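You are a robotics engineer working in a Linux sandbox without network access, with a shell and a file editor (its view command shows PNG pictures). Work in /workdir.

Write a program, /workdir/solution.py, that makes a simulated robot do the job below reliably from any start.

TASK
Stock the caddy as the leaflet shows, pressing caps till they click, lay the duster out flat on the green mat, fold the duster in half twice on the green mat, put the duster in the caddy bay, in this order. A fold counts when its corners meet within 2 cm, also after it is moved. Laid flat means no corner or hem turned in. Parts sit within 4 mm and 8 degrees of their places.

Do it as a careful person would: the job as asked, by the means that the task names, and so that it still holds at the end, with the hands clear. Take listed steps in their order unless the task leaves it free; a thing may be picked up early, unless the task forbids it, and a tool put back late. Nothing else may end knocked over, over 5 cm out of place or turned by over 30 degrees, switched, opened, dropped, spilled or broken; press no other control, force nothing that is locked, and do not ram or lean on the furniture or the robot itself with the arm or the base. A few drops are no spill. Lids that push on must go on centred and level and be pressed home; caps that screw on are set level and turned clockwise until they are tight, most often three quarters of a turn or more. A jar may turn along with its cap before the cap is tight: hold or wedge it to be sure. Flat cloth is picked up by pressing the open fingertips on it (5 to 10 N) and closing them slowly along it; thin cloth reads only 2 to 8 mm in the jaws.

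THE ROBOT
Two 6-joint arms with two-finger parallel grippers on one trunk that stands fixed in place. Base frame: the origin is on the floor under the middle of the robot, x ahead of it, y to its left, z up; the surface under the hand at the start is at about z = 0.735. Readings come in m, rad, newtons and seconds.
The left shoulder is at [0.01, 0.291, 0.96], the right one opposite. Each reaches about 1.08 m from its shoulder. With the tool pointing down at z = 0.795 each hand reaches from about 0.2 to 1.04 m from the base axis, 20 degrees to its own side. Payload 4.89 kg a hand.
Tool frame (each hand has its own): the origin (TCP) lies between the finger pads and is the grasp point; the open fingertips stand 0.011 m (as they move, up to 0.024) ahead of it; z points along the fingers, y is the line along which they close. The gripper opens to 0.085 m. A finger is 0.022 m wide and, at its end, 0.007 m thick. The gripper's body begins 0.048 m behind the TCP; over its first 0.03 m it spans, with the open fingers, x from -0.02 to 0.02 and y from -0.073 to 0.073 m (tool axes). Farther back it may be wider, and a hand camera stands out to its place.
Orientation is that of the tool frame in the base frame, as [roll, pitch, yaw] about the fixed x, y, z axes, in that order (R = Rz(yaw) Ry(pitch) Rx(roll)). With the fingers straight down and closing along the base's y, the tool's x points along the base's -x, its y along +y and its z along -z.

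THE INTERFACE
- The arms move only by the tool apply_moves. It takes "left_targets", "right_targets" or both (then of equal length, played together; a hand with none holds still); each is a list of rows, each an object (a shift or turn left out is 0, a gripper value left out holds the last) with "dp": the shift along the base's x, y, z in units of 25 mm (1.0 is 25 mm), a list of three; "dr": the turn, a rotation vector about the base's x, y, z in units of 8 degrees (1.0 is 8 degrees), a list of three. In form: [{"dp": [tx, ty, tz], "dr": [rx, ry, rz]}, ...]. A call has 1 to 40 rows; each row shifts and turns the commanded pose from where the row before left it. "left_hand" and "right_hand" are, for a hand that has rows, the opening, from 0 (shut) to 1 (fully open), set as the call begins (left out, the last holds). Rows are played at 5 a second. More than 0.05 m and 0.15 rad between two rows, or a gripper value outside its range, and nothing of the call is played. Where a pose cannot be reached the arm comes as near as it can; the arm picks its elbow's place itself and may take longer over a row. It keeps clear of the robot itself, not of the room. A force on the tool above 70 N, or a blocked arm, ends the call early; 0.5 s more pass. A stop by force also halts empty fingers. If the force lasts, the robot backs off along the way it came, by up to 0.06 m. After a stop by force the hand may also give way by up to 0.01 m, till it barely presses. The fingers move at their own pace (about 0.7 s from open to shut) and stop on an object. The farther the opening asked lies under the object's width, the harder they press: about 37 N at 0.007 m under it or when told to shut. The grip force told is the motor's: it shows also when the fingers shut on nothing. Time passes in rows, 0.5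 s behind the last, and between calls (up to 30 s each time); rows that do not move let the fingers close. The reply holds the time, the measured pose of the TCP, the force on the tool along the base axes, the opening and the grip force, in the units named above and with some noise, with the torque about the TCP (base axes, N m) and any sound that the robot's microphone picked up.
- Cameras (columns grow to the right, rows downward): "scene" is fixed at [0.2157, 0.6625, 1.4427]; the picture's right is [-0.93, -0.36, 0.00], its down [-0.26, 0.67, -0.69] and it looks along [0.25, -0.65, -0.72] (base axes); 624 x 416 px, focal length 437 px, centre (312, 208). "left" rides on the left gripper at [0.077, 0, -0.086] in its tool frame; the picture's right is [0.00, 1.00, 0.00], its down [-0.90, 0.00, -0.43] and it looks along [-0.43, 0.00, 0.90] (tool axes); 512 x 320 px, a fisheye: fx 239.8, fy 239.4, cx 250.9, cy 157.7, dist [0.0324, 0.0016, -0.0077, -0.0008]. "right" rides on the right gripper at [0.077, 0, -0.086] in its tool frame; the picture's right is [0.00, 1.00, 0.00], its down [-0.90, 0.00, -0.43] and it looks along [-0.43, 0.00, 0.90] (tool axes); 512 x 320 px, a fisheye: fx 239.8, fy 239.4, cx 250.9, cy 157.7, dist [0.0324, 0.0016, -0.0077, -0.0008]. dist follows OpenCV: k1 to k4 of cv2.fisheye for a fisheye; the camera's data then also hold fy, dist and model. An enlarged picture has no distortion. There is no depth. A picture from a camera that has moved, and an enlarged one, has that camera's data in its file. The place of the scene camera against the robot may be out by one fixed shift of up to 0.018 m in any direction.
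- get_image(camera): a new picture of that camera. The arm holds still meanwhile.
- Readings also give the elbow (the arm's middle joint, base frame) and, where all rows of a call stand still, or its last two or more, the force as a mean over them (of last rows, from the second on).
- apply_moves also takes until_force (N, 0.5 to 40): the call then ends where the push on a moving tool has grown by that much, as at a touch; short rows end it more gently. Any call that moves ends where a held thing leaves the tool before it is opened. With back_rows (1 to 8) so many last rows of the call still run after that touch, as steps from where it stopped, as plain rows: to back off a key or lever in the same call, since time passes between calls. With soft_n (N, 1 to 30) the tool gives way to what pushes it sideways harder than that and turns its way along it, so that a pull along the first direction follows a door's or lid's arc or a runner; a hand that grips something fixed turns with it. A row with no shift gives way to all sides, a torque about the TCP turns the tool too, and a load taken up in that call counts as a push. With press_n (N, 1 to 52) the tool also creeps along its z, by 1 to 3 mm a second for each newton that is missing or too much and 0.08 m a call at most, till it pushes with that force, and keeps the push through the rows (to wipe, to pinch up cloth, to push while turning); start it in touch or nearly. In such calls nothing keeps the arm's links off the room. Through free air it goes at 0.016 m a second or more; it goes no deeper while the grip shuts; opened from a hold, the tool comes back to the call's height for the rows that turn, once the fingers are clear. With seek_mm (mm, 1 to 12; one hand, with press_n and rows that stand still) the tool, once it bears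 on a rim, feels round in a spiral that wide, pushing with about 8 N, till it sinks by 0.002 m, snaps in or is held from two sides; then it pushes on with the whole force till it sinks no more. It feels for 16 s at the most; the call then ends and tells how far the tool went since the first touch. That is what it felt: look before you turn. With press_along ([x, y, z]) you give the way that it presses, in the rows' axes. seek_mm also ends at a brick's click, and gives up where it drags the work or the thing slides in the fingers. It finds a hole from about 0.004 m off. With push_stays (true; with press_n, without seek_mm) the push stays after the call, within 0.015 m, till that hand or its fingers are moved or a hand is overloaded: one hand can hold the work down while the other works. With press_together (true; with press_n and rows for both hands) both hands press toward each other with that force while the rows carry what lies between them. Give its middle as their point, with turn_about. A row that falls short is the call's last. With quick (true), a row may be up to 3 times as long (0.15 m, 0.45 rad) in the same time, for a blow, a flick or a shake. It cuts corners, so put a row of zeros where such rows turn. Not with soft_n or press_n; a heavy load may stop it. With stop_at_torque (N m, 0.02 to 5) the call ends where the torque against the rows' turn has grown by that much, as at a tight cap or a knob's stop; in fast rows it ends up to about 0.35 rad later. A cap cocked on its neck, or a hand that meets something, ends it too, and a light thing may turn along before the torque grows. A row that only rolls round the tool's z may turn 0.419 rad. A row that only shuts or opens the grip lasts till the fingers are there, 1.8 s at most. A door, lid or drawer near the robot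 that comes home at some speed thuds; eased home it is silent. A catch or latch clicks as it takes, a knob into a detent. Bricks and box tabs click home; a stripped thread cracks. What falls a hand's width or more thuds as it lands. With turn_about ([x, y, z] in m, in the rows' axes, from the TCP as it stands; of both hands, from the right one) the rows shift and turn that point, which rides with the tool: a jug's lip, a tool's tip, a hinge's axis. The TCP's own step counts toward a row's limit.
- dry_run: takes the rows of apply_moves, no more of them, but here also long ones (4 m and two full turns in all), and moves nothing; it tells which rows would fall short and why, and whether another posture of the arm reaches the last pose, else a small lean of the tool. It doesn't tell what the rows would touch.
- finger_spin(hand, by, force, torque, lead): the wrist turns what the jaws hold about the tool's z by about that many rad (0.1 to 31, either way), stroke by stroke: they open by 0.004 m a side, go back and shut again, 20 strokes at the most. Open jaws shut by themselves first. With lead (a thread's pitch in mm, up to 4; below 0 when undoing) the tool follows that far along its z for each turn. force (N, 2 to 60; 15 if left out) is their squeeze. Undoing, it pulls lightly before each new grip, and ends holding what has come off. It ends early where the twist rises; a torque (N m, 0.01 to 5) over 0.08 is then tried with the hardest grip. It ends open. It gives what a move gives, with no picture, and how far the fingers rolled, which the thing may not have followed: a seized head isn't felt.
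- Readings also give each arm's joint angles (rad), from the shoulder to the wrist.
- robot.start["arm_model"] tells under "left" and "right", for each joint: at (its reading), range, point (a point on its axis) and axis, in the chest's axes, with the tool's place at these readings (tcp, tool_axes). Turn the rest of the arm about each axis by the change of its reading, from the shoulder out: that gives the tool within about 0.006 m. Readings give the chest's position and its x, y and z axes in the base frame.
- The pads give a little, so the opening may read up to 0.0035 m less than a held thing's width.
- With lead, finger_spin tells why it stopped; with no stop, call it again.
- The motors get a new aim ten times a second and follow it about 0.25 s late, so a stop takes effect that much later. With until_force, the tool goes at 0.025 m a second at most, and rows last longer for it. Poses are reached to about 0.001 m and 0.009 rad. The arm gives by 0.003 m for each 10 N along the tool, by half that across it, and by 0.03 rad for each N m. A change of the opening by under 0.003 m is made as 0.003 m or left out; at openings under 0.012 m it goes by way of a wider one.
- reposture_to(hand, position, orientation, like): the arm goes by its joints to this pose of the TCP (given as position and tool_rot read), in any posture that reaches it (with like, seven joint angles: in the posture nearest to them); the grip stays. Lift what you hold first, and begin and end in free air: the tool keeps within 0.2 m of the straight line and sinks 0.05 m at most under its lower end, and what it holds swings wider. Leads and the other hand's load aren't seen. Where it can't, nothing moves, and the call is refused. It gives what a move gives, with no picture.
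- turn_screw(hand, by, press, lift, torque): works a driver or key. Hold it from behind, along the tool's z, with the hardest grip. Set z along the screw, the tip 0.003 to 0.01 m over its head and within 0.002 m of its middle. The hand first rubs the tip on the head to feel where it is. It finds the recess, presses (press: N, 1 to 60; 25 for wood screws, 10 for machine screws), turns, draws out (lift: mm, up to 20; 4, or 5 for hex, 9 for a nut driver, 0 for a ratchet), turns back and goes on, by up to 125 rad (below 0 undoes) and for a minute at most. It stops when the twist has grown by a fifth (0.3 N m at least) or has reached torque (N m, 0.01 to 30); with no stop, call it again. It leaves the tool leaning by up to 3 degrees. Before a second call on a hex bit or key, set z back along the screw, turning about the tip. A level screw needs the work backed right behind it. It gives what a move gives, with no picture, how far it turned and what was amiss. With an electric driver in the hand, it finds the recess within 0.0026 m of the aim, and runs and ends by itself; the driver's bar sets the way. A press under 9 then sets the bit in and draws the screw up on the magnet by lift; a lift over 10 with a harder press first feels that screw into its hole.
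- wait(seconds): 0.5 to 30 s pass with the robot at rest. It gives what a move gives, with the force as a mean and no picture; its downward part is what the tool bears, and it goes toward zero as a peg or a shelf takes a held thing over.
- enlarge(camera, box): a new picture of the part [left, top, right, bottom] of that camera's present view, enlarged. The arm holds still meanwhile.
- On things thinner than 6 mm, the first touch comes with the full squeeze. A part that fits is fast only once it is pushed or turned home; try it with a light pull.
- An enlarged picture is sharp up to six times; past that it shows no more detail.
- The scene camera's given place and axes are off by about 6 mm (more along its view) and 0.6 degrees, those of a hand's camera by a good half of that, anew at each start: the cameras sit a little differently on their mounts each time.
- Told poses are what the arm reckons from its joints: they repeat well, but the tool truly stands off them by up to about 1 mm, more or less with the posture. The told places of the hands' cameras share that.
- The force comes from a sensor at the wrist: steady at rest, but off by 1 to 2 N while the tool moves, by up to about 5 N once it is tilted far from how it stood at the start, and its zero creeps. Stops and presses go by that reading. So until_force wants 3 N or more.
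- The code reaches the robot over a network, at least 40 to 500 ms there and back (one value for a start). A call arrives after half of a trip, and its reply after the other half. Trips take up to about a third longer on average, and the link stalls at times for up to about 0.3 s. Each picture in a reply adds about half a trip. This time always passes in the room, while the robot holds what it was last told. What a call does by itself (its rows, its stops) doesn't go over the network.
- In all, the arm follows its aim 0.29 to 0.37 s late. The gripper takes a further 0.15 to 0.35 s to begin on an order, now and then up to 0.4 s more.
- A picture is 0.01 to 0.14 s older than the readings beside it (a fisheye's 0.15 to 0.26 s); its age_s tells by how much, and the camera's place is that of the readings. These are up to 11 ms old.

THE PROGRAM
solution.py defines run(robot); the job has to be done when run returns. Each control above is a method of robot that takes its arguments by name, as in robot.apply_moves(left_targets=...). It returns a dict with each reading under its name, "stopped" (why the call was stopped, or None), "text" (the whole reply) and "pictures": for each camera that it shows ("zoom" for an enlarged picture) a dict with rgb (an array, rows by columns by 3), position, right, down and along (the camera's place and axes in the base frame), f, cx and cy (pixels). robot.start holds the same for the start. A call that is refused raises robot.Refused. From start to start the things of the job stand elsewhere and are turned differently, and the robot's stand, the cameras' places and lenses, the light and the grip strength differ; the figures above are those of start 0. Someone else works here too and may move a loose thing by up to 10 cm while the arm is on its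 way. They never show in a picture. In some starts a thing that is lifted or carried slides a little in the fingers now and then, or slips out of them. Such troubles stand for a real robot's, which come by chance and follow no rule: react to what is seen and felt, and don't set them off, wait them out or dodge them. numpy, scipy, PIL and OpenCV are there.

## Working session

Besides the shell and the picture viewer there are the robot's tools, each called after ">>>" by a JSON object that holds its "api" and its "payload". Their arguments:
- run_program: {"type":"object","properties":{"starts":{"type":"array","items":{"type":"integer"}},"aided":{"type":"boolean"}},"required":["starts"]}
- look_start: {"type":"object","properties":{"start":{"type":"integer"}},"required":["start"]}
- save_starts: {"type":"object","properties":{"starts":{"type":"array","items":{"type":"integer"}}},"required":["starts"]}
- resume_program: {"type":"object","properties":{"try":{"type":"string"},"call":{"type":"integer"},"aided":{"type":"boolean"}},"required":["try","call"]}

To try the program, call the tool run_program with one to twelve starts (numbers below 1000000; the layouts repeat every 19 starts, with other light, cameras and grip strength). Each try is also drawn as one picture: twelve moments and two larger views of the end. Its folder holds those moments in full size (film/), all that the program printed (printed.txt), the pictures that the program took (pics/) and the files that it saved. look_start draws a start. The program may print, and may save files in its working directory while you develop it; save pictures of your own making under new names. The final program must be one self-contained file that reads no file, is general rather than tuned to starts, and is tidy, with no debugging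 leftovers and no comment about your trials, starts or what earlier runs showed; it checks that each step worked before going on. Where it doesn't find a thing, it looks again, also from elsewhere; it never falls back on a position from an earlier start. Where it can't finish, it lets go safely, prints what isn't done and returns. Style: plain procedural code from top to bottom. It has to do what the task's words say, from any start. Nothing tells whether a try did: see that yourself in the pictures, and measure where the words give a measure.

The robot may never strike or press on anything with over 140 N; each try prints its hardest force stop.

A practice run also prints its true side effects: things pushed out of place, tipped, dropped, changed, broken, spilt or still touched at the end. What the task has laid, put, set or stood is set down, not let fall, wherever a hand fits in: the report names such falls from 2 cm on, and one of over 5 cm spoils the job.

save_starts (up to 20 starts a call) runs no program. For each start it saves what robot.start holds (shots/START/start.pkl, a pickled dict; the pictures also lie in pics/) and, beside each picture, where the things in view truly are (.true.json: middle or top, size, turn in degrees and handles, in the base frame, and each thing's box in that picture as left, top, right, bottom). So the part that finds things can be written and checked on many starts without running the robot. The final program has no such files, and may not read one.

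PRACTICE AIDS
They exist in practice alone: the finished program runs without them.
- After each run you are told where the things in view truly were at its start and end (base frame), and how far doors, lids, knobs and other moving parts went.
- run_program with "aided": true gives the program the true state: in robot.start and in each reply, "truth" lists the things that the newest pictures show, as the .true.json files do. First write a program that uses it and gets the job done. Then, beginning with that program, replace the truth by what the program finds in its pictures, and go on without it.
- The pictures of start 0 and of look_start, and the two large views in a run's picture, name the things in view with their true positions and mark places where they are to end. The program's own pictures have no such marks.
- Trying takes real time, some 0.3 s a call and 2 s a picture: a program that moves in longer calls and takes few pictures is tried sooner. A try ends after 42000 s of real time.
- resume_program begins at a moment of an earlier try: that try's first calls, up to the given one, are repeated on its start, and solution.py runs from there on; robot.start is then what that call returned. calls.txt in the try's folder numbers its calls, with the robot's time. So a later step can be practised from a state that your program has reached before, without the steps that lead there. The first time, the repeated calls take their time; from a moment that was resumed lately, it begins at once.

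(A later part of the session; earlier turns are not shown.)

```bash
cd /workdir && cat src/p1_base.py
```

```text
"""Stock the cleaning caddy, spread the duster, fold it twice and put it in the caddy bay.

A hand's pose is six numbers: the TCP (x, y, z), the yaw of the tool, and its lean, a level
vector that points where the fingers point and is as long as their angle from straight down.
"""
import cv2
import numpy as np
from scipy import ndimage
from scipy.optimize import least_squares
from scipy.spatial import ConvexHull
from scipy.spatial.transform import Rotation

TABLE = 0.735
OPEN = 0.085
CLEAR = 0.93
UP = np.array([0.0, 0.0, 1.0])
SIDE = {"left": 1, "right": -1}
OTHER = {"left": "right", "right": "left"}
DOWN = np.diag([-1.0, 1.0, -1.0])
LENS = np.array([0.077, 0.0, -0.086])
LENS_AXES = np.array([[0.0, -0.903, -0.43], [1.0, 0.0, 0.0], [0.0, -0.43, 0.903]])

# Hue from and to, in degrees, and the least and most saturation.
PAINTS = {"red": (345, 17, 0.45, 2), "orange": (17, 30, 0.62, 2), "brown": (25, 41, 0.42, 0.75),
          "yellow": (38, 64, 0.46, 2), "green": (78, 122, 0.40, 2), "mat": (112, 160, 0.17, 0.45),
          "teal": (160, 198, 0.25, 2), "blue": (198, 240, 0.20, 2)}

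bot = {}


# ---------------------------------------------------------------- geometry

def heading(angle):
    return np.array([np.cos(angle), np.sin(angle), 0.0])


def bearing(vector):
    return np.arctan2(vector[1], vector[0])


def spin(angle):
    return Rotation.from_rotvec([0.0, 0.0, angle]).as_matrix()


def wrap(angle, period=2 * np.pi):
    return (angle + period / 2) % period - period / 2


def length(vector):
    return np.linalg.norm(vector, axis=-1)


def unit(vector):
    return vector / (length(vector)[..., None] + 1e-12)


def at_height(point, z):
    return np.array([point[0], point[1], z])


def pose(point, yaw=0.0, lean=0.0, toward=None):
    """The fingers lean toward the bearing given, or else away from the hand's camera."""
    way = heading(yaw if toward is None else toward)
    return np.array([*point, yaw, lean * way[0], lean * way[1]])


def shifted(start, shift):
    return start + np.array([*shift, 0.0, 0.0, 0.0])


def raised(where, z):
    return np.array([where[0], where[1], z, *where[3:]])


def tool_axes(where):
    return Rotation.from_rotvec([where[5], -where[4], 0.0]).as_matrix() @ spin(where[3]) @ DOWN


def pose_from(point, axes, near):
    """The pose with these tool axes, its yaw counted so as to lie near the one given."""
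    lean = unit(axes[:2, 2]) * np.arccos(np.clip(-axes[2, 2], -1, 1))
    twist = Rotation.from_rotvec([lean[1], -lean[0], 0.0]).as_matrix().T @ axes @ DOWN
    return np.array([*point, near + wrap(bearing(twist[:, 0]) - near), *lean])


def carried(where, point, goal, turn):
    """The pose at which a point that rides with the tool is at the goal, after a turn by that rotation vector."""
    turning = Rotation.from_rotvec(turn).as_matrix()
    return pose_from(goal + turning @ (where[:3] - point), turning @ tool_axes(where), where[3] + turn[2])


def fingertips(where):
    return where[:3] + 0.024 * tool_axes(where)[:, 2]


def on_tips(point, yaw, lean):
    """The pose at which the shut fingertips are at the point."""
    where = np.array([0.0, 0.0, 0.0, yaw, lean[0], lean[1]])
    return shifted(where, point - fingertips(where))


# ---------------------------------------------------------------- readings and moves

def here(hand):
    now = bot["now"]
    axes = Rotation.from_euler("xyz", now[hand + "_tool_rot"]).as_matrix()
    joints = now[hand + "_joint angles"]
    return pose_from(now[hand + "_position"], axes, SIDE[hand] * (joints[6] - joints[0]))


def gap(hand):
    return bot["now"][hand + "_gripper_width"]


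def force(hand):
    return np.array(bot["now"][hand + "_force"])


def easy_yaw(hand, point):
    """The yaw at which the wrist stands in the middle of its range."""
    reach = point[:2] - shoulder(hand)[:2]
    return bearing(reach) + SIDE[hand] * np.arcsin(min(1.0, 0.13 / length(reach)))


def wrist_spared(hand, where, turn):
    """The grip, or the same one with the hand half a turn round if its wrist would come to its end during the turn."""
    off = where[3] + turn / 2 - easy_yaw(hand, where)
    if abs(off) + abs(turn) / 2 < 2.5 or abs(off) < np.pi / 2:
        return where
    return np.array([*where[:3], where[3] - np.pi * np.sign(off), *where[4:]])


def rows_through(start, path):
    rows = []
    for before, after in zip([start, *path], path):
        turn = Rotation.from_matrix(tool_axes(after) @ tool_axes(before).T).as_rotvec()
        rows.append({"dp": ((after[:3] - before[:3]) / 0.025).tolist(),
                     "dr": (turn / np.radians(8)).tolist()})
    return rows


def play(paths, jaws=None, **options):
    """Run the hands through lists of poses; returns why they were stopped, or None."""
    rows = {hand: rows_through(here(hand), path) for hand, path in paths.items()}
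    for hand, opening in (jaws or {}).items():
        options[hand + "_hand"] = float(np.clip(opening / OPEN, 0, 1))
    count = len(next(iter(rows.values())))
    calls = -(-count // 40)
    for k in range(calls):
        part = slice(k * count // calls, (k + 1) * count // calls)
        targets = {hand + "_targets": rows[hand][part] for hand in rows}
        bot["now"] = bot["robot"].apply_moves(**targets, **options)
        bot["clicks"] += sum(line.startswith("heard") and ("snap" in line or "click" in line)
                             for line in bot["now"]["text"].splitlines())
        stopped = bot["now"]["stopped"]
        if stopped and ("passed its limit" in stopped or "blocked" in stopped):
            raise RuntimeError("an arm ran into something")
        if stopped:
            return stopped
    return None


def line(starts, goals, step=0.045, turn=0.13, ease=0.0):
    """Straight paths of equal length; ease, up to 1, softens their start and end."""
    need = max(max(length(goals[h][:3] - starts[h][:3]) / step,
                   (abs(goals[h][3] - starts[h][3]) + length(goals[h][4:] - starts[h][4:])) / turn)
               for h in goals)
    count = max(1, int(np.ceil(need * (1 + ease))))
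    share = np.arange(1, count + 1) / count
    share = share - ease * np.sin(2 * np.pi * share) / (2 * np.pi)
    return {h: [starts[h] + s * (goals[h] - starts[h]) for s in share] for h in goals}


def route(stops, **pace):
    """One path through several sets of goals."""
    starts = {hand: here(hand) for hand in stops[0]}
    paths = {hand: [] for hand in starts}
    for goals in stops:
        for hand, part in line(starts, goals, **pace).items():
            paths[hand] += part
        starts = goals
    return paths


def move(*stops, jaws=None, **pace):
    """Go through the goals; False if something left the fingers on the way."""
    if play(route(stops, **pace), jaws):
        return False
    for _ in range(2):
        if max(length(here(hand)[:3] - goal[:3]) for hand, goal in stops[-1].items()) < 0.015:
            return True
        play(route(stops[-1:], step=0.02))
    raise RuntimeError("a hand can't get to where it is needed")


def short_hands(*stops):
    paths = route(stops, step=0.25, turn=0.6)
    targets = {hand + "_targets": rows_through(here(hand), paths[hand]) for hand in paths}
    text = bot["robot"].dry_run(**targets)["text"]
    if "every row is in reach" in text:
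        return []
    return [hand for hand in paths if hand + " hand would" in text] or list(paths)


def reachable(*stops):
    return not short_hands(*stops)


def shoulder(hand):
    return np.array([0.06, 0.42 * SIDE[hand], 0.96])


def eased(hand, where, level_pads):
    """The pose leaning a little more, so that a far wrist comes nearer and one at the body moves off."""
    wrist = where[:3] - 0.26 * tool_axes(where)[:, 2]
    change = np.zeros(3)
    if length(wrist - shoulder(hand)) > 0.80:
        change = unit(at_height(wrist - shoulder(hand), 0.0))
    elif wrist[0] < 0.36:
        change = heading(np.pi)
    if level_pads:
        change = heading(where[3]) * np.sign(change @ heading(where[3]))
    return on_tips(fingertips(where), where[3], where[4:] + 0.1 * change[:2])


def within_reach(*stops, level_pads=False):
    """The goals, with the hands leaning as they must to get there; None if no lean will do."""
    for _ in range(5 if level_pads else 9):
        short = short_hands(*stops)
        if not short:
            return stops
        stops = [{hand: eased(hand, where, level_pads) if hand in short else where for hand, where in goals.items()}
                 for goals in stops]
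    return None


def stay(hands, rows=2, jaws=None, **options):
    return play({hand: [here(hand)] * rows for hand in hands}, jaws, **options)


def set_jaws(jaws):
    stay(list(jaws), 2, jaws)


def feel(goals, newtons, step=0.005):
    """Creep toward the goals; True if something was met on the way."""
    return play(route([goals], step=step), until_force=newtons) is not None


def parked(hand):
    return pose([0.46, 0.50 * SIDE[hand] + 0.08, 1.10])


def park(*hands):
    """Rise clear of everything on the table, then go aside."""
    hands = [hand for hand in hands if length(here(hand) - parked(hand)) > 0.03]
    if hands:
        move({hand: raised(here(hand), max(0.95, here(hand)[2])) for hand in hands}, {hand: parked(hand) for hand in hands})


# ---------------------------------------------------------------- cameras

def corrected(view, mount):
    """The view with its camera shifted and turned by mount, in the tool's axes."""
    told = np.array([view["right"], view["down"], view["along"]]).T
    return dict(view, origin=view["position"] + view["tool"] @ mount[:3],
                axes=Rotation.from_rotvec(view["tool"] @ mount[3:]).as_matrix() @ told)


def project(view, points):
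    x, y, z = np.moveaxis((points - view["origin"]) @ view["axes"], -1, 0)
    if view.get("model") != "fisheye":
        z = np.maximum(z, 1e-4)
        return np.stack([view["cx"] + view["f"] * x / z, view["cy"] + view["f"] * y / z], -1)
    off = np.hypot(x, y) + 1e-12
    angle = np.arctan2(off, z)
    scale = angle * np.polyval([*view["dist"][::-1], 1.0], angle ** 2) / off
    return np.stack([view["cx"] + view["f"] * x * scale, view["cy"] + view["fy"] * y * scale], -1)


def look(hand, point, size):
    """An enlarged picture of a field of that size round the point."""
    where = here(hand)
    axes = tool_axes(where)
    lens = dict(bot["lens"][hand], origin=where[:3] + axes @ LENS, axes=axes @ LENS_AXES)
    half = min(158.0, lens["f"] * np.arctan(size / 2 / length(point - lens["origin"])))
    u, v = np.clip(project(lens, point), half, np.array([512, 320]) - half)
    box = [float(edge) for edge in (u - half, v - half, u + half, v + half)]
    picture = bot["robot"].enlarge(camera=hand, box=box)["pictures"]["zoom"]
    view = dict(picture, tool=axes, size=size, colour=picture["rgb"].astype(np.float32) * bot["balance"][hand])
    log_view(view)
    return corrected(view, bot["mount"][hand])


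def viewpoint(point, distance, yaw=0.0, slant=0.0, toward=None):
    """The pose from which the camera sees the point clear of the fingers, at that slant from above."""
    where = pose([0.0, 0.0, 0.0], yaw, slant, toward)
    where[4:] -= 0.15 * heading(yaw)[:2]
    where[:3] = point - tool_axes(where) @ (LENS + distance * np.array([-np.sin(0.15), 0.0, np.cos(0.15)]))
    return where


def go_and_face(hand, point, distance, yaw=0.0, slant=0.0, toward=None):
    """Rise, and go to that viewpoint or one like it that is in reach."""
    risen = raised(here(hand), max(CLEAR, here(hand)[2]))
    goals = [viewpoint(point, distance, yaw + turn, slant * share, toward)
             for share in (1.0, 0.6) for turn in (0.0, 0.7, -0.7, 1.4, -1.4)]
    goals += [viewpoint(point, distance, yaw, slant + more) for more in (0.15, 0.3, 0.6)]
    goal = next((goal for goal in goals if reachable({hand: risen}, {hand: goal})), None)
    if goal is not None:
        move({hand: risen}, {hand: goal})
        stay([hand], 1)


def look_from(hand, point, distance, yaw=0.0, slant=0.0, toward=None, field=0.74):
    """A picture from that viewpoint; field is its size as a share of the distance."""
    go_and_face(hand, point, distance, yaw, slant, toward)
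    return look(hand, point, field * distance)


def sample(image, pixels):
    pixels = pixels.astype(np.float32)
    return cv2.remap(image, pixels[..., 0], pixels[..., 1], cv2.INTER_LINEAR)


def plan_view(view, centre, half, z, cell=0.001):
    """The picture laid out on a level plane: its colours, and the place of each cell."""
    steps = np.arange(half, -half, -cell)
    x, y = np.meshgrid(centre[0] + steps, centre[1] + steps, indexing="ij")
    places = np.stack([x, y, np.full_like(x, z)], -1)
    return sample(view["colour"], project(view, places)), places


def tint(colour):
    """Hue in degrees, saturation from 0 to 1, and brightness."""
    soft = cv2.GaussianBlur(colour, (3, 3), 0)
    return np.moveaxis(cv2.cvtColor(soft, cv2.COLOR_RGB2HSV), -1, 0)


def paint(colour, name):
    hue, saturation, brightness = tint(colour)
    if name == "black":
        return brightness < 0.3 * np.percentile(brightness, 90)
    hue_from, hue_to, least, most = PAINTS[name]
    return ((hue - hue_from) % 360 < (hue_to - hue_from) % 360) & (least < saturation) & (saturation < most) & (brightness > 20)


def largest(mask):
    labels, count = ndimage.label(mask)
    if count == 0:
        return mask
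    return labels == 1 + np.argmax(np.bincount(labels.ravel())[1:])


def on_level(view, pixel, z):
    """Where the line of sight through a pixel meets that height."""
    ray = view["axes"] @ [pixel[0] - view["cx"], pixel[1] - view["cy"], view["f"]]
    return view["origin"] + ray * (z - view["origin"][2]) / min(ray[2], -1e-6)
```

```bash
cd /workdir && cat src/p3_cloth.py; cat src/p5_run.py; cat src/dev_head.py src/x_head.py src/m_fold.py src/m_job.py; cat last.sh build.py
```

```text
# ---------------------------------------------------------------- seeing the mat and the duster

CLOTH = 0.296
MAT_TOP = 0.737
SCOOP_LEAN = 0.7


def mat_point(along, across, z=MAT_TOP):
    return at_height(bot["mat"]["centre"], z) + spin(bot["mat"]["yaw"]) @ [along, across, 0.0]


def locate_mat():
    for x, y in ((0.55, 0.22), (0.50, 0.05), (0.60, 0.40), (0.40, 0.22)):
        spot = np.array([x, y, MAT_TOP])
        for _ in range(2):
            colour, places = plan_view(look_from("left", spot, 0.55, field=1.15), spot, 0.36, MAT_TOP, 0.002)
            green = largest(ndimage.binary_opening(paint(colour, "mat"), iterations=3))
            log_picture("mat", colour * (1 - 0.5 * green[..., None]))
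            if green.sum() < 5000:
                break
            centre, sides, angle = cv2.minAreaRect((places[green][:, :2] * 1000).astype(np.float32))
            spot = at_height(np.array(centre) / 1000, MAT_TOP)
            log("mat", spot.round(3), np.round(sides), round(angle, 1))
            if 385 < min(sides) and max(sides) < 440:
                handy = np.clip([0.52, 0.15, MAT_TOP], spot - [0.03, 0.018, 0.0], spot + [0.025, 0.0, 0.0])
                bot["mat"] = {"middle": spot, "centre": handy, "yaw": wrap(np.radians(angle), np.pi / 2)}
                return
    raise RuntimeError("the green mat is not to be seen")


def duster_outline(view, centre):
    """The duster's outline on a level plane, anticlockwise with a point every millimetre."""
    colour, places = plan_view(view, centre, 0.30, centre[2] + 0.002)
    mask = ndimage.binary_fill_holes(largest(ndimage.binary_opening(paint(colour, "yellow"), iterations=2)))
    log_picture("plan", colour)
    if mask.sum() < 4000:
        return None
    cells = max(cv2.findContours(mask.astype(np.uint8), cv2.RETR_EXTERNAL, cv2.CHAIN_APPROX_NONE)[0], key=len)[:, 0]
    rim = ndimage.gaussian_filter1d(places[cells[:, 1], cells[:, 0], :2], 1.2, axis=0, mode="wrap")
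    if area(rim) < 0:
        rim = rim[::-1]
    rim = np.vstack([rim, rim[:1]])
    run = np.concatenate([[0.0], np.cumsum(length(np.diff(rim, axis=0)))])
    marks = np.arange(0.0, run[-1], 0.001)
    return np.stack([np.interp(marks, run, rim[:, 0]), np.interp(marks, run, rim[:, 1])], -1)


def view_duster(spot, distance):
    """Look down on the duster, first at that spot and then all over the table; returns its outline."""
    for lookout in [spot, *(mat_point(along, across) for across in (-0.33, 0.0, -0.6, 0.3) for along in (0.18, -0.12))]:
        for _ in range(3):
            hand = "left" if lookout[1] > mat_point(0.0, -0.2)[1] else "right"
            park(OTHER[hand])
            if gap(hand) < OPEN - 0.005:
                set_jaws({hand: OPEN})
            rim = duster_outline(look_from(hand, lookout, distance, field=0.95), lookout)
            log_truth("view", None)
            if rim is None:
                break
            middle = (rim.min(0) + rim.max(0)) / 2
            if np.abs(rim - lookout[:2]).max() < 0.38 * distance or length(middle - lookout[:2]) < 0.02:
                return rim
            lookout = at_height(middle, spot[2])
    raise RuntimeError("the duster is not to be found")


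def cross(a, b):
    return a[..., 0] * b[..., 1] - a[..., 1] * b[..., 0]


def area(rim):
    return cross(rim, np.roll(rim, -1, axis=0)).sum() / 2


def rim_at(rim, mark):
    return rim[mark % len(rim)]


def stretch_of(rim, first, last):
    return rim_at(rim, np.arange(first, first + (last - first) % len(rim) + 1))


def bulge(points):
    return np.abs(cross(unit(points[-1] - points[0]), points - points[0])).max()


def tip_at(rim, mark):
    """A tip of the outline: its point, its two arms, the angle between them and the way that halves it."""
    back, ahead = (unit(rim_at(rim, mark + 42 * sense) - rim_at(rim, mark + 6 * sense)) for sense in (-1, 1))
    angle = (bearing(back) - bearing(ahead)) % (2 * np.pi)
    return {"mark": mark, "point": rim[mark], "back": back, "ahead": ahead, "angle": angle,
            "inward": heading(bearing(ahead) + angle / 2)[:2]}


def tips_of(rim, arm=28):
    before, after = unit(rim - np.roll(rim, arm, axis=0)), unit(np.roll(rim, -arm, axis=0) - rim)
    turn = np.arctan2(cross(before, after), (before * after).sum(-1))
    marks = np.flatnonzero((turn > 0.7) & (turn == ndimage.maximum_filter1d(turn, 2 * arm, mode="wrap")))
    return [tip_at(rim, mark) for mark in marks]


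def likely_edges(rim):
    """Pairs of tips that may be the two ends of one hem, the likeliest first; unless the duster lies mostly open, only sure ones."""
    found = []
    for first in tips_of(rim):
        for last in tips_of(rim):
            span, along = length(last["point"] - first["point"]), unit(last["point"] - first["point"])
            skews = np.arccos(np.clip([first["ahead"] @ along, -last["back"] @ along], -1, 1))
            oddness = np.abs(np.array([first["angle"], last["angle"]]) - np.pi / 2)
            if 0.17 < span < 0.32 and ((skews < 0.6) & (oddness < 0.35)).any() and skews.max() < 0.9:
                found.append((skews.sum() + oddness.sum() + 15 * abs(span - CLOTH) + along @ [0.1, 0.4], first, last))
    found.sort(key=lambda entry: entry[0])
    log("edges", [(round(float(flaw), 2), a["point"].round(2).tolist(), b["point"].round(2).tolist()) for flaw, a, b in found])
    return [(first, last) for flaw, first, last in found
            if (flaw < 0.75 or area(rim) > 0.62 * CLOTH ** 2) and clear_of_caddy(first["point"]) and clear_of_caddy(last["point"])]


def four_corners(rim):
    """The marks of the outline's points nearest the corners of the rectangle round it, anticlockwise."""
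    box = cv2.boxPoints(cv2.minAreaRect((rim * 1000).astype(np.float32))) / 1000.0
    if area(box) < 0:
        box = box[::-1]
    outward = unit(unit(box - np.roll(box, 1, axis=0)) + unit(box - np.roll(box, -1, axis=0)))
    return np.argmax(rim @ outward.T, axis=0)


def frame_of(rim):
    """Where the lines of the outline's four sides meet, anticlockwise."""
    marks = four_corners(rim)
    sides = [stretch_of(rim, a, b) for a, b in zip(marks, np.roll(marks, -1))]
    starts, ends = (np.array([side[k * len(side) // 6:(k + 2) * len(side) // 6 + 1].mean(0) for side in sides]) for k in (1, 3))
    ways, last_ways = unit(ends - starts), np.roll(unit(ends - starts), 1, axis=0)
    return starts + ways * (cross(np.roll(starts, 1, axis=0) - starts, last_ways) / (cross(ways, last_ways) + 1e-9))[:, None]


def midline(rim, way):
    """Of the two lines that halve the duster, the one nearer that way: its start, its end and its direction."""
    frame = frame_of(rim)
    halves = np.array([at_height(point, MAT_TOP) for point in (frame + np.roll(frame, 1, axis=0)) / 2])
    ways = unit(halves - np.roll(halves, 2, axis=0))
    k = np.argmax(ways @ way)
    return halves[k - 2], halves[k], ways[k]


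def folded(rim, folds, hidden=(0.0, 0.0)):
    """Is this, but for a spot that a hand hides, the outline of the duster with so many folds, flush and with nothing turned in?"""
    frame = frame_of(rim)
    sides = np.sort(length(frame - np.roll(frame, 1, axis=0)))
    surplus = sides - CLOTH * np.repeat([0.5 if folds > 0 else 1.0, 0.5 if folds > 1 else 1.0], 2)
    lacks = length(rim[:, None] - frame[length(frame - hidden) > 0.06]).min(0)
    inside = np.array([cv2.pointPolygonTest(frame.astype(np.float32), point.tolist(), True) for point in rim[length(rim - hidden) > 0.06]])
    log("folded?", folds, "share", round(area(rim) / CLOTH ** 2, 2), *(((surplus * 1000).round(), (lacks * 1000).round(), round(inside.min() * 1000), round(inside.max() * 1000)) if abs(surplus).max() < 0.05 else ()))
    most = 0.014 if folds else 0.0125 if in_a_row("smoothed") > 1 else 0.009
    return abs(surplus).max() < 0.016 and lacks.max() < most and abs(inside).max() < 0.012


def on_mat(rim):
    return (np.abs((rim - bot["mat"]["middle"][:2]) @ spin(bot["mat"]["yaw"])[:2, :2]) < [0.212, 0.202]).all()


def on_caddy(points):
    """Level points in the caddy's own axes."""
    return (points[..., :2] - bot["caddy"]["place"][:2]) @ bot["caddy"]["axes"][:2, :2]


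def clear_of_caddy(spot):
    """Is there room for a pinch at the spot, off the bay's walls and away from the parts?"""
    own = on_caddy(spot)
    return abs(np.abs(own).max() - 0.099) > 0.045 and length(SOCKETS[:, :2] - own).min() > 0.125


# ---------------------------------------------------------------- pinching and laying

def holds_cloth(hand):
    return 0.0006 < gap(hand) < 0.02


def way_down(goals):
    """Stops that lead from above to these poses; None if they are out of reach or leave no room between the arms."""
    closer = {hand: raised(shifted(goal, [0.0, -0.008 * SIDE[hand], 0.0]), 0.758 - 0.01 * SIDE[hand]) for hand, goal in goals.items()}
    stops = within_reach({hand: raised(goal, 0.90) for hand, goal in goals.items()}, goals, closer, level_pads=True)
    return stops and stops[:2]


def pinch(goals, opening=0.04):
    """Press the open fingertips on the cloth at these poses, close them along it by steps, and shut them clear of the table."""
    hands = sorted(goals, reverse=True)
    stops = way_down(goals)
    if not stops:
        return False
    move(*stops, jaws={h: opening for h in hands})
    for hand in hands:
        feel({hand: raised(here(hand), 0.752)}, 3)
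    stay(hands, 2, press_n=5)
    for width in np.linspace(opening, 0.01, 5)[1:]:
        stay(hands, 1, {h: width for h in hands}, press_n=5)
    move({h: shifted(here(h), 0.004 * UP) for h in hands})
    set_jaws({h: 0.0 for h in hands})
    log("pinched", hands, [gap(h) for h in hands], [float(round(here(h)[2], 4)) for h in hands])
    return all(holds_cloth(h) and gap(h) > 0.00175 for h in hands)


def let_go(*hands):
    """Open those of the hands that are down at the cloth and draw them off it, back along the fingers and then up."""
    hands = [hand for hand in hands if here(hand)[2] < 0.85 or holds_cloth(hand)]
    if hands:
        set_jaws({hand: max(0.016, 3.5 * gap(hand)) for hand in hands})
        away = {hand: shifted(here(hand), [*(-0.055 * here(hand)[4:]), 0.015]) for hand in hands}
        play(route([away, {hand: shifted(away[hand], 0.04 * UP) for hand in hands}], step=0.012))
        play(route([{hand: raised(here(hand), max(0.90, here(hand)[2])) for hand in hands}], step=0.025), {hand: 0.06 for hand in hands})


def set_down():
    """Lower the duster onto the mat if a hand still holds it up, and let go."""
    high = [hand for hand in SIDE if holds_cloth(hand) and fingertips(here(hand))[2] > MAT_TOP + 0.04]
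    if len(high) == 1 and not holds_cloth(OTHER[high[0]]):
        park(OTHER[high[0]])
    if high:
        middle = np.mean([fingertips(here(hand)) for hand in high], axis=0)
        goals = mat_point(-0.08, 0.0, min(middle[2], MAT_TOP + 0.25)), mat_point(0.07, 0.0, MAT_TOP + 0.03)
        carry(*({hand: shifted(here(hand), goal - middle) for hand in high} for goal in goals), step=0.02)
    let_go(*SIDE)


def grip_across(spot, way, liked, z=0.772):
    """The pose for a pinch at the spot, with the fingers closing along that way and a yaw near the liked one."""
    return pose(at_height(spot, z), liked + wrap(bearing(way) + np.pi / 2 - liked, np.pi))


def stretch():
    """Draw the hands apart until the cloth between them is just taut; returns the span between the fingertips."""
    left, right = here("left"), here("right")
    way = unit(left[:3] - right[:3])
    feel({"left": shifted(left, way * (0.45 - length(left[:3] - right[:3])))}, 4)
    span = length(fingertips(here("left")) - fingertips(here("right"))) - 0.006
    log("span", round(span, 3), force("left"), force("right"), gap("left"), gap("right"))
    return span


def pair_poses(along, height, span, yaws, tip=0.42):
    """Both hands side by side over the mat, leaning in toward each other and, by tip, back."""
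    return {hand: on_tips(mat_point(along, side * span / 2, MAT_TOP + height), yaws[hand],
                          spin(bot["mat"]["yaw"]) @ [-tip, -side * 0.42, 0.0]) for hand, side in SIDE.items()}


def carry(*stops, **pace):
    """Move what the hands hold through the goals; False if they are out of reach or it slips."""
    stops = within_reach(*stops)
    return bool(stops) and move(*stops, **pace)


def lay_out(hanging, lying):
    """Both hands hold the duster: lift it, pull it taut and draw it out over the mat from near to far, with those yaws."""
    apart = length(fingertips(here("left")) - fingertips(here("right")))
    if not carry({h: shifted(here(h), 0.05 * UP) for h in SIDE}, pair_poses(-0.10, 0.33, apart - 0.01, hanging, 0.2),
                 step=0.03, ease=0.5):
        return False
    span = stretch()
    log_truth("stretched", "left")
    return (holds_cloth("left") and holds_cloth("right") and carry(pair_poses(-0.22, 0.30, span, hanging), step=0.025, ease=1.0)
            and not stay(list(SIDE), 3)
            and carry(pair_poses(-0.12, 0.225, span, hanging), pair_poses(0.075, 0.045, span, lying),
                      pair_poses(0.125, 0.016, span, lying), step=0.02))


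def trail_way(hand):
    return heading(bot["mat"]["yaw"] - 1.21 * SIDE[hand])


def handy_yaw(hand, yaw):
    """The yaw, kept to those at which the hand works freely over the mat."""
    middle = easy_yaw(hand, bot["mat"]["centre"]) - 0.3 * SIDE[hand]
    return np.clip(yaw, middle - 1.0, middle + 1.0)


def trail_out(hand, *course):
    """Hang the duster over the mat and lower it, so that its lowest tip trails; each stop is a run, a height and a lean."""
    park(OTHER[hand])
    start, way = here(hand), trail_way(hand)
    yaw = handy_yaw(hand, start[3])
    for back in (-0.07,) if hand == "left" else (0.0, 0.05, 0.10):
        top, *lower = (on_tips(mat_point(0.0, 0.0, MAT_TOP + height) + max(run - back, -0.28) * way, yaw, lean * way)
                       for run, height, lean in course)
        risen = pose(at_height(0.7 * start + 0.3 * top, top[2] + 0.06), yaw, 0.5, bearing(top[:3] - shoulder(hand)))
        stops = within_reach(*({hand: where} for where in (raised(start, max(start[2], 0.89)), risen, top, *lower)))
        if stops:
            return move(*stops[:3], step=0.035, ease=0.8) and not stay([hand], 3) and move(*stops[3:], step=0.02)
    return False


def view_held(holder):
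    """The outline of the duster as the free hand sees it, and how far it trails from the holder."""
    spot = mat_point(0.0, 0.03 * SIDE[holder])
    set_jaws({OTHER[holder]: OPEN})
    rim = duster_outline(look_from(OTHER[holder], spot, 0.47, 0.9 * SIDE[holder], 0.38, field=1.0), spot)
    log_truth("held", None)
    if rim is None:
        return None, 0.0
    return rim, ((rim - fingertips(here(holder))[:2]) @ trail_way(holder)[:2]).max()


def trail(holder):
    """Trail the duster from high up, and from lower if it proves to hang short; returns its outline, or None."""
    for course, least in ((((0.12, 0.385, 0.7), (-0.15, 0.255, 0.5), (-0.24, 0.17, 0.4)), 0.17),
                          (((0.12, 0.29, 0.6), (-0.16, 0.14, 0.5), (-0.25, 0.04, 0.5)), 0.0)):
< truncated lines 306-366 >
...nward"], tip["inward"],
                                                  facing - SIDE[hand] * (np.pi / 2 + twists[0])),
                                turn + SIDE[hand] * max(twists, key=abs)) for hand, tip in tips.items()}
    if length(grips["left"][:2] - grips["right"][:2]) < 0.17 or not way_down(grips):
        return False
    log("edge lay", "flip" if turns_over else "same", [round(grips[h][3], 1) for h in SIDE])
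    if pinch(grips, 0.046):
        lay_out(*({hand: here(hand)[3] + turn + SIDE[hand] * twist for hand in SIDE} for twist in twists))
    return True


def touch_down(hand, grip, opening):
    """Set the open fingertips on the cloth; False if the place is out of reach."""
    stops = within_reach({hand: raised(grip, 0.88)}, {hand: grip}, level_pads=True)
    if stops:
        move(*stops, jaws={hand: opening})
        feel({hand: raised(here(hand), 0.752)}, 3)
    return bool(stops)


def draw_out(hand, tip, out, lack):
    """One fingertip pins the cloth while the other, pressing on the corner's tip, opens and draws it out."""
    inset = 0.024 + 0.005 * (in_a_row("smoothed") % 2)
    if touch_down(hand, grip_across(tip - inset * out, out, -SIDE[hand] * 0.6, 0.785), 0.036):
        stay([hand], 2, press_n=5)
        start = here(hand)
        for run in np.linspace(0.0, lack + 0.002, 2 + int(lack / 0.007))[1:]:
            play({hand: [raised(shifted(start, run / 2 * out), here(hand)[2])]}, {hand: 0.036 + run}, press_n=5)
        move({hand: raised(here(hand), 0.79)}, step=0.008)
        move({hand: raised(here(hand), 0.88)})


def wipe_out(hand, tip, out, lack):
    """Stroke a corner that lies turned in outward, with a pad just clear of the flat cloth."""
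    behind = max(0.027, lack + 0.006)
    if touch_down(hand, grip_across(tip - (behind - 0.03) * out, out, -SIDE[hand] * 0.6, 0.785), 0.06):
        low = shifted(here(hand), 0.0065 * UP)
        end = shifted(low, (behind + lack + 0.003) * out)
        play(route([{hand: low}, {hand: end}, {hand: raised(end, 0.79)}], step=0.008))
        play(route([{hand: raised(end, 0.88)}]))


def smooth_corners(rim):
    """Where the duster lies square but for its corners, smooth those; False if it doesn't, or if that has stopped helping."""
    frame = frame_of(rim)
    outs = unit(frame - frame.mean(0))
    lacks = (frame * outs).sum(1) - (rim @ outs.T).max(0)
    if (np.abs(length(frame - np.roll(frame, 1, axis=0)) - CLOTH).max() > 0.016 or not 0.006 < lacks.max() < 0.05
            or in_a_row("smoothed") > 1 and lacks.sum() > bot["lack"] - 0.003):
        return False
    bot["lack"] = lacks.sum()
    fronts = [rim[rim @ out > (rim @ out).max() - 0.004] for out in outs]
    blunt = [lack > 0.023 or lack > 0.011 and np.ptp(cross(out, front)) > 0.025 for out, lack, front in zip(outs, lacks, fronts)]
    for k in sorted(np.flatnonzero(lacks > 0.005), key=lambda k: (blunt[k], outs[k, 1])):
        hand = "left" if outs[k, 1] > 0 else "right"
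        log("corner", hand, round(lacks[k], 3), "wipe" if blunt[k] else "draw")
        park(OTHER[hand])
        tip = at_height(fronts[k].mean(0) + 0.0017 * outs[k], MAT_TOP)
        if blunt[k]:
            wipe_out(hand, tip, at_height(outs[k], 0.0), lacks[k])
            break
        draw_out(hand, tip, at_height(outs[k], 0.0), lacks[k])
    return True


def in_a_row(name):
    """How many of the latest steps with the duster went by that name."""
    return next((k for k, past in enumerate(reversed(bot["lays"])) if past != name), len(bot["lays"]))


def spread(rim):
    """Take one step toward a duster that lies flat, the finest that its state allows; returns that step's name."""
    share = area(rim) / CLOTH ** 2
    if share > 0.85 and on_mat(rim) and smooth_corners(rim):
        return "smoothed"
    if (share > 0.8 or in_a_row("laid") < 3) and any(lay_by_edge(*edge) for edge in likely_edges(rim)):
        return "laid"
    open_up(rim, in_a_row("opened"))
    return "opened"
# ---------------------------------------------------------------- the job

def give_up():
    """Set down whatever the hands hold and take them away."""
    try:
        if holds_part():
            over = pose(mat_point(-0.05, -0.02, CLEAR))
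            move({"right": raised(here("right"), CLEAR)}, {"right": over})
            feel({"right": raised(over, TABLE + 0.02)}, 4)
            release(gap("right"))
        elif len(bot["stocked"]) == len(PARTS):
            set_down()
        park("left", "right")
    except (RuntimeError, bot["robot"].Refused) as trouble:
        print("the hands are not clear:", trouble)


def do_job(to_do):
    park("left", "right")
    calibrate("left")
    locate_mat()
    park("left")
    calibrate("right")
    stock_caddy()
    to_do[:1], home = [], bot["caddy"]
    to_do.append("put the caddy back")
    clear_mat()
    pack_duster()
    to_do.pop(0)
    put_caddy_back(home)
    to_do.pop(0)
    park("left", "right")


def run(robot):
    bot.update(robot=robot, now=robot.start, lens=robot.start["pictures"], survey=[], lays=[], stocked=[], clicks=0,
               mount={hand: np.zeros(6) for hand in SIDE}, balance={hand: np.ones(3, np.float32) for hand in SIDE})
    to_do = ["stock the caddy", "lay the duster flat, fold it twice and put it in the bay"]
    try:
        do_job(to_do)
    except (RuntimeError, robot.Refused) as trouble:
        print("not done:", "; ".join(to_do), "-", trouble)
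        give_up()
import os, time, pickle, traceback
_log = open("log.txt", "a"); _t0 = time.time(); _n = [0]
def log(*a): print(f"[{bot['now']['t']:.0f} w{time.time()-_t0:.0f} c{_n[0]}]", *a, file=_log, flush=True)
def log_picture(name, colour): cv2.imwrite(f"{name}_{_n[0]:03d}.png", np.clip(colour, 0, 255).astype(np.uint8)[..., ::-1])
TAG = [""]
def log_view(view):
    d = {k: v for k, v in view.items() if k not in ("rgb", "colour")}
    d["png"] = cv2.imencode(".png", view["rgb"])[1]; d["tag"] = TAG[0]; d["truth"] = dict(TRUTH); d["now"] = {k: v for k, v in bot["now"].items() if k.startswith(("left_", "right_"))}
    d["mount"] = dict(bot["mount"]); d["balance"] = dict(bot["balance"])
    os.makedirs("views", exist_ok=True); pickle.dump(d, open(f"views/{_n[0]:03d}.pkl", "wb"))
TRUTH = {}
def log_truth(tag, hand):
    if not TRUTH: return
    if hand: bot["robot"].get_image(camera="scene")
    d = TRUTH.get("duster")
    if d:
        k = np.array(d["own_corners"])
        log(" T", tag, d["lies_open"], d["top_z"], np.round((k - (here(hand)[:3] if hand else 0)) * 1000).astype(int).tolist())
TN = {'bottle':'cleaner bottle','tube':'swab tube','brush':'dusting brush','blower':'air blower'}
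def log_error(name, item):
    t = TRUTH.get(TN.get(name, name))
    if t: log(" T err", ((middle_of(item) - t["centre"]) * 1000).round(1), t["tilt"])
def log_caddy(name):
    t = TRUTH.get("caddy bay")
    if t: log(" T caddy", ((bot["caddy"]["place"] - t["top"]) * 1000).round(1)[:2], np.degrees(wrap(bearing(bot["caddy"]["axes"][:, 0]) - np.radians(t["yaw"] + 90))).round(1))
def log_held(name, held):
    t = TRUTH.get(TN.get(name, name))
    if t: log(" T held", ((np.array(t["centre"]) - middle_of(held)) @ tool_axes(here("right")) * 1000).round(1), t["tilt"])
def log_placed(name):
    if not TRUTH: return
    bot["robot"].get_image(camera="right"); t = TRUTH.get(TN.get(name, name))
    log(" T placed", name, ((np.array(t["centre"]) - socket_point(name)) @ bot["caddy"]["axes"] * 1000).round(1), t["tilt"])
def startno(): return int(os.getcwd().split("start")[-1].split("_")[0])
class Spy:
    def __init__(s, r):
        s.r = r; s.start = r.start; s.Refused = r.Refused; s.seen(r.start)
    def seen(s, got):
        for t in got.get("truth") or []: TRUTH[t["name"]] = t
    def __getattr__(s, name):
        def call(**k):
            got = getattr(s.r, name)(**k); _n[0] += 1; s.seen(got)
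            if got.get("stopped") and "as was asked" not in got["stopped"]: log("STOP", got["stopped"][:260])
            if name == "dry_run":
                if "every row" not in got["text"]: log("DRY", got["text"][:140])
            elif name not in ("enlarge", "get_image"):
                for l in got["text"].split("\n"):
                    if not l.startswith(("t:", "left_", "right_", "chest", "stopped", "left joints allow", "right joints allow", "stops so far")): log("TXT", l[:220])
            return got
        return call
def dev_begin(robot):
    robot = Spy(robot)
    lens = {h: robot.start["pictures"].get(h) or robot.get_image(camera=h)["pictures"][h] for h in SIDE}
    bot.update(robot=robot, now=robot.start if "left_position" in robot.start else robot.r.wait(seconds=0.5), lens=lens,
               survey=[], lays=[], clicks=0, stocked=[], mount={h: np.zeros(6) for h in SIDE}, balance={h: np.ones(3, np.float32) for h in SIDE})
    return robot
def log_stop(attempt):
    if attempt >= bot.get("most", 99): raise RuntimeError("enough")
PEEK = [False]
def log_peek(hand, size=0.12):
    if PEEK[0]: log_picture("peek", np.rot90(look(hand, fingertips(here(hand)), size)["rgb"], 2))
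def log_caddy_state():
    if not TRUTH: return
    bot["robot"].get_image(camera="right"); t = TRUTH["cleaning caddy"]
    log(" T caddy", t["centre"], t["yaw"], t.get("tilt"), gap("right"), force("right"), bot["now"]["right_wrist_torque"])
STEPS = [0]
def log_stage(stage, tries):
    STEPS[0] += 1; log("STAGE", stage, tries)
    if STEPS[0] > bot.get("most", 99) or stage == 0 and time.time() - _t0 > 60 * bot.get("minutes", 999): raise KeyError("enough")
LEV = {}
def log_lever(hands, zero):
    out = []
    for h in hands:
        w = np.array([*bot["now"][h + "_force"], *bot["now"][h + "_wrist_torque"]])
        if zero: LEV[h] = w
        else:
            w = w - LEV[h]; ax = tool_axes(here(h)); out.append((h[0], round(w[2], 1), round(1000 * (w[3:] @ ax[:, 0]) / max(w[2], 1)), round(1000 * (here(h)[2] - 0.7594), 1), round(length(here(h)[4:]), 1)))
    if out: log("lever", out)
def log_sides(rim, stage): pass
def log_offs(tag):
    if TRUTH: offs(tag)
def log_side():
    if PEEK[0]: log_picture("peek", np.rot90(look("left", fingertips(here("right")) + [-0.04, 0.04, -0.06], 0.2)["rgb"], 2))
X = {"put": (0.038, 0.022), "take": (0.038, 0.011), "taut": 0.011}
CAL = {18: ([0.00311, 0.00152, -0.00999, 0.00363, 0.00712, -0.0039], [0.968, 1, 1.053], [0.653, 0.187], 87.2),
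       0: ([-0.00022, 0.00058, -0.00804, -2e-05, -0.00046, 0.00359], [0.983, 1, 1.019], [0.457, 0.171], 3.8),
       6: ([-0.0035, -0.00146, 0.00242, 0.00205, -0.00036, 0.00177], [0.957, 1, 1.013], [0.49, 0.339], 6.3)}
def setup(robot):
    robot = dev_begin(robot); robot.get_image(camera="scene")
    mount, balance, spot, angle = CAL2.get(startno()) or CAL[startno()]
    if isinstance(mount, list): mount, balance = {"left": mount}, {"left": balance}
    for h in mount: bot["mount"][h] = np.array(mount[h]); bot["balance"][h] = np.array(balance[h], np.float32)
    spot = at_height(spot, MAT_TOP)
    bot["mat"] = {"middle": spot, "centre": np.clip([0.52, 0.15, MAT_TOP], spot - [0.035, 0.03, 0.0], spot + [0.03, 0.0, 0.0]), "yaw": wrap(np.radians(angle), np.pi / 2)}
    t = TRUTH.get("cleaning caddy") or {"centre": spot + [-0.04, -0.44, 0], "yaw": 115}; a = np.radians(t["yaw"] + 90)
    bot["caddy"] = thing(CADDY, at_height(t["centre"], TABLE) - 0.0245 * heading(a), spin(a))
    return robot
def side_shot(name):
    c = np.array(TRUTH["duster"]["centre"]); p = bot["robot"].get_image(camera="scene")["pictures"]["scene"]
    u, v = project(dict(p, origin=p["position"], axes=np.array([p["right"], p["down"], p["along"]]).T), c)
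    u, v = np.clip(u, 110, 514), np.clip(v, 90, 326)
    log_picture(name, bot["robot"].enlarge(camera="scene", box=[float(u - 110), float(v - 90), float(u + 110), float(v + 90)])["pictures"]["zoom"]["rgb"])
def peek(spot, toward, name="peek"):
    v = look_from("left", at_height(spot, 0.75), 0.26, toward, 0.9, field=0.8); log_picture(name, v["rgb"])
def runno(): return int(os.path.basename(os.getcwd())[:3])
def spread_log(tag=""):
    k = np.array(TRUTH["duster"]["own_corners"]); d = length(k[:, None] - k[None])
    log(" SPREAD", tag, round(d.max() * 1000), [round(d[i, (i + 1) % 4] * 1000) for i in range(4)], np.round((k - k.mean(0)) * 1000).astype(int).tolist())
def offs(tag):
    bot["robot"].get_image(camera="scene"); t = TRUTH["duster"]; k = np.array(t["own_corners"]); d = length(k[:, None] - k[None])
    a = bearing(k.mean(0) - t["centre"]) - np.pi / 4
    log(" OFF", tag, round(d.max() * 1000), np.round((k - [*k.mean(0)[:2], k[:, 2].min()]) @ spin(a) * 1000).astype(int).tolist(), t["top_z"])
def side(rim):
    park("right"); mid = rim.mean(0); c = max(frame_of(rim), key=lambda c: c.sum())
    log_picture("side", np.rot90(look_from("left", at_height(mid + [0, 0.05], 0.745), 0.42, -1.57, 1.0, field=0.48)["rgb"], 2))
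    log_picture("diag", np.rot90(look_from("left", at_height(mid, 0.745), 0.33, -2.2, 0.62, field=0.7)["rgb"], 2))
def run(robot):
    try:
        robot = setup(robot); PEEK[0] = True
        if holds_cloth("right") or fold_once(view_duster(mat_point(0.0, 0.0), 0.55)):
            log("READY"); fold_again()
        set_down()
        rim = view_duster(mat_point(0.04, -0.03, MAT_TOP + 0.008), 0.55); offs("packet"); side(rim); log("READY")
        if folded(rim, 2) and 0:
            drag_into_bay(rim, 0); set_down()
            rim = view_duster(at_height(bot["caddy"]["place"], MAT_TOP + 0.012), 0.42); offs("bay"); folded(rim, 2)
    except Exception:
        log("FAILED", traceback.format_exc()[-600:])
def run(robot):
    robot = dev_begin(robot); bot["minutes"] = 80; home = None
    try:
        park("left", "right"); calibrate("left"); locate_mat(); park("left"); calibrate("right")
        stock_caddy(); home = bot["caddy"]; clear_mat()
        pack_duster(); log("DONE"); spread_log()
    except KeyError as e:
        log("ENOUGH", repr(e))
    except Exception:
        log("FAILED", traceback.format_exc()[-600:])
    if home: park("left"); put_caddy_back(home); log("HOME", (bot["caddy"]["place"] - home["place"]).round(3)); spread_log(); park("left", "right")
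#!/bin/bash
# last.sh [cols size regex] : log and pictures of the newest run
d=$(ls -d runs/* | tail -1); echo $d $(date +%T); cut -c1-170 $d/log.txt | sed 's/^\[[0-9]* w[0-9]* //' | grep -v " T released\| T placed\| T straddled" | head -60; python3 st.py ${d:5:3}; python3 ims.py ${1:-4} ${2:-300} ${d:5:3} "${3:-.}"
import sys,os,re
parts=[f for f in ('p1_base','p2_parts','p3_cloth','p4_fold','p5_run') if os.path.exists(f'src/{f}.py')]
s='\n\n'.join(open(f'src/{f}.py').read() for f in parts)
if sys.argv[1]=='final':
    s=''.join(l for l in s.splitlines(True) if not re.match(r'\s*log(_\w+)?\(',l))
else:
    s+='\n\n'+open('src/dev_head.py').read()+'CAL2 = '+open('src/cal.txt').read()+'\n'+open('src/x_head.py').read()+'\n'+open(sys.argv[2]).read()
compile(s,'solution.py','exec'); open('solution.py','w').write(s)
```

```bash
cd /workdir && ./last.sh 4 380; cat f2.py st.py ims.py; nproc
```

```text
runs/076_start40 16:28:43
c3] READY
c8]  T view 0.51 0.757 [[367, 215, 742], [370, 218, 738], [662, 246, 743], [656, 242, 754]]
c8] folded? 1 share 0.49 [-5.  2. -1.  2.] [6. 1. 5.] -2 4
c8] radius 0.1271 0.0008
c11]  T stood 0.41 0.846 [[-81, 81, -93], [-82, 77, -102], [211, 108, -99], [205, 104, -88]]
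c17] straddled 0.0023 0.0023
c51]  T view 0.27 0.769 [[687, 215, 738], [663, 240, 750], [662, 246, 743], [659, 246, 745]]
c52]  OFF packet 42 [[19, -22, 0], [-5, 3, 12], [-6, 9, 5], [-9, 9, 7]] 0.769
c60] READY
c60] folded? 2 share 0.25 [-16.  -2.   4.  24.] [ 1.  1.  0. 30.] -8 21
076_start40 str [[-16, 6, -44], [-16, 13, -39]] pl [[-22, 38, -22], [-7, 33, -21]] | off [[-28, -3, 30], [-13, -8, 31]] [[-28, -3, 30], [-13, -8, 31]] [[0, -6, 11], [25, -31, -5]]
# f2.py RUN : corner offsets (mm) along the folding steps
import sys,glob,re,numpy as np
for d in sorted(glob.glob(f'runs/{sys.argv[1]}*')):
    on=False; last=None; out=[]
    for l in open(d+'/log.txt'):
        m=re.match(r'\[(\d+) w(\d+) c(\d+)\] +(.*)',l)
        if not m: continue
        t=m[4]; w=t.split()
        if w[0]=='T' and w[1] in('view','released'):
            k=np.array(eval(t[t.index('[['):])); D=np.linalg.norm(k[:,None]-k[None],axis=-1)
            if D.max()<70:
                s=f"c{m[3]} {w[1]} top{w[3][2:]} max{D.max():.0f} nb{[round(D[i,(i+1)%4]) for i in range(4)]} {(k-[*k.mean(0)[:2].round(),737 if w[1]=='view' else k[:,2].min()]).astype(int).tolist()}"
            elif np.sort(D.ravel())[7]<45 and D.max()>270:
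                p=[(i,j) for i in range(4) for j in range(i) if D[i,j]<45]; p.sort(key=lambda q:k[q[0],0])
                s=f"c{m[3]} strip top{w[3][2:]} "+' '.join(f"{(i,j)}{(k[i]-k[j])[:2].tolist()} z{k[i,2]-737},{k[j,2]-737}" for i,j in p)
            else: on=False; continue
            on=True
            if s.split(' ',1)[1]!=last: out.append(s)
            last=s.split(' ',1)[1]
        elif on and (w[0]=='folded?' and '[' in t or w[0] in('heights','scooped','straddled','DONE')):
            s=re.sub(r' +',' ',t).replace('folded? ','F').replace('share ','').replace('.]',']').replace('. ',' ')
            if s not in out[-1]: out[-1]+=' | '+s
    print('==',d); print('\n'.join(o.replace(', ',',') for o in out))
# st.py RUNPREFIX... : moved corners against the left TCP (straddled, placed) and against the far pair (placed, released); outer layer first
import sys,glob,re,ast,numpy as np
for p in sys.argv[1:]:
  for d in sorted(glob.glob(f'runs/{p}*')):
    L=[l for l in open(d+'/log.txt') if ' T ' in l and '[[' in l]; K=[np.array(ast.literal_eval(l[l.index('[['):])) for l in L]
    for i,l in enumerate(L):
        if 'T straddled' in l and i+3<len(L) and 'placed' in L[i+1]:
            s=K[i-2]; o=np.argsort(s[:,0]); mv=sorted(o[:2],key=lambda k:s[k,2]); fb=min(o[2:],key=lambda k:s[k,2])
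            print(d[5:],'str',K[i][mv].tolist(),'pl',K[i+1][mv].tolist(),'| off',*[(K[i+j][mv]-K[i+j][fb]).tolist() for j in (1,2,3)])
import sys,glob,re,cv2,numpy as np
# ims.py cols size RUN [skip-regex] : all saved pictures of a run in call order
cols,size=int(sys.argv[1]),int(sys.argv[2]); tiles=[]
fs=sorted([f for f in glob.glob(f'runs/{sys.argv[3]}*/*_[0-9]*.png') if re.search(sys.argv[4] if len(sys.argv)>4 else '.',f.split('/')[-1])],key=lambda f:(f.split('/')[1],int(re.findall(r'(\d+)\.png',f)[0])))
for f in fs:
    im=cv2.imread(f)
    if 'plan' in f:
        h=cv2.cvtColor(im,cv2.COLOR_BGR2HSV); m=np.argwhere((h[...,0]>19)&(h[...,0]<32)&(h[...,1]>140)); c=np.median(m,0).astype(int); half=110 if len(m)<30000 else 200
        im=cv2.copyMakeBorder(im,half,half,half,half,0)[c[0]:c[0]+2*half,c[1]:c[1]+2*half]
    im=cv2.resize(im,(size,size),interpolation=cv2.INTER_AREA if im.shape[0]>size else cv2.INTER_CUBIC)
    cv2.putText(im,f.split('start')[1][:-4],(3,14),0,0.45,(255,255,255),1); tiles.append(im)
while len(tiles)%cols: tiles.append(np.zeros_like(tiles[0]))
cv2.imwrite('v/b.png',np.vstack([np.hstack(tiles[i:i+cols]) for i in range(0,len(tiles),cols)]))
2
```

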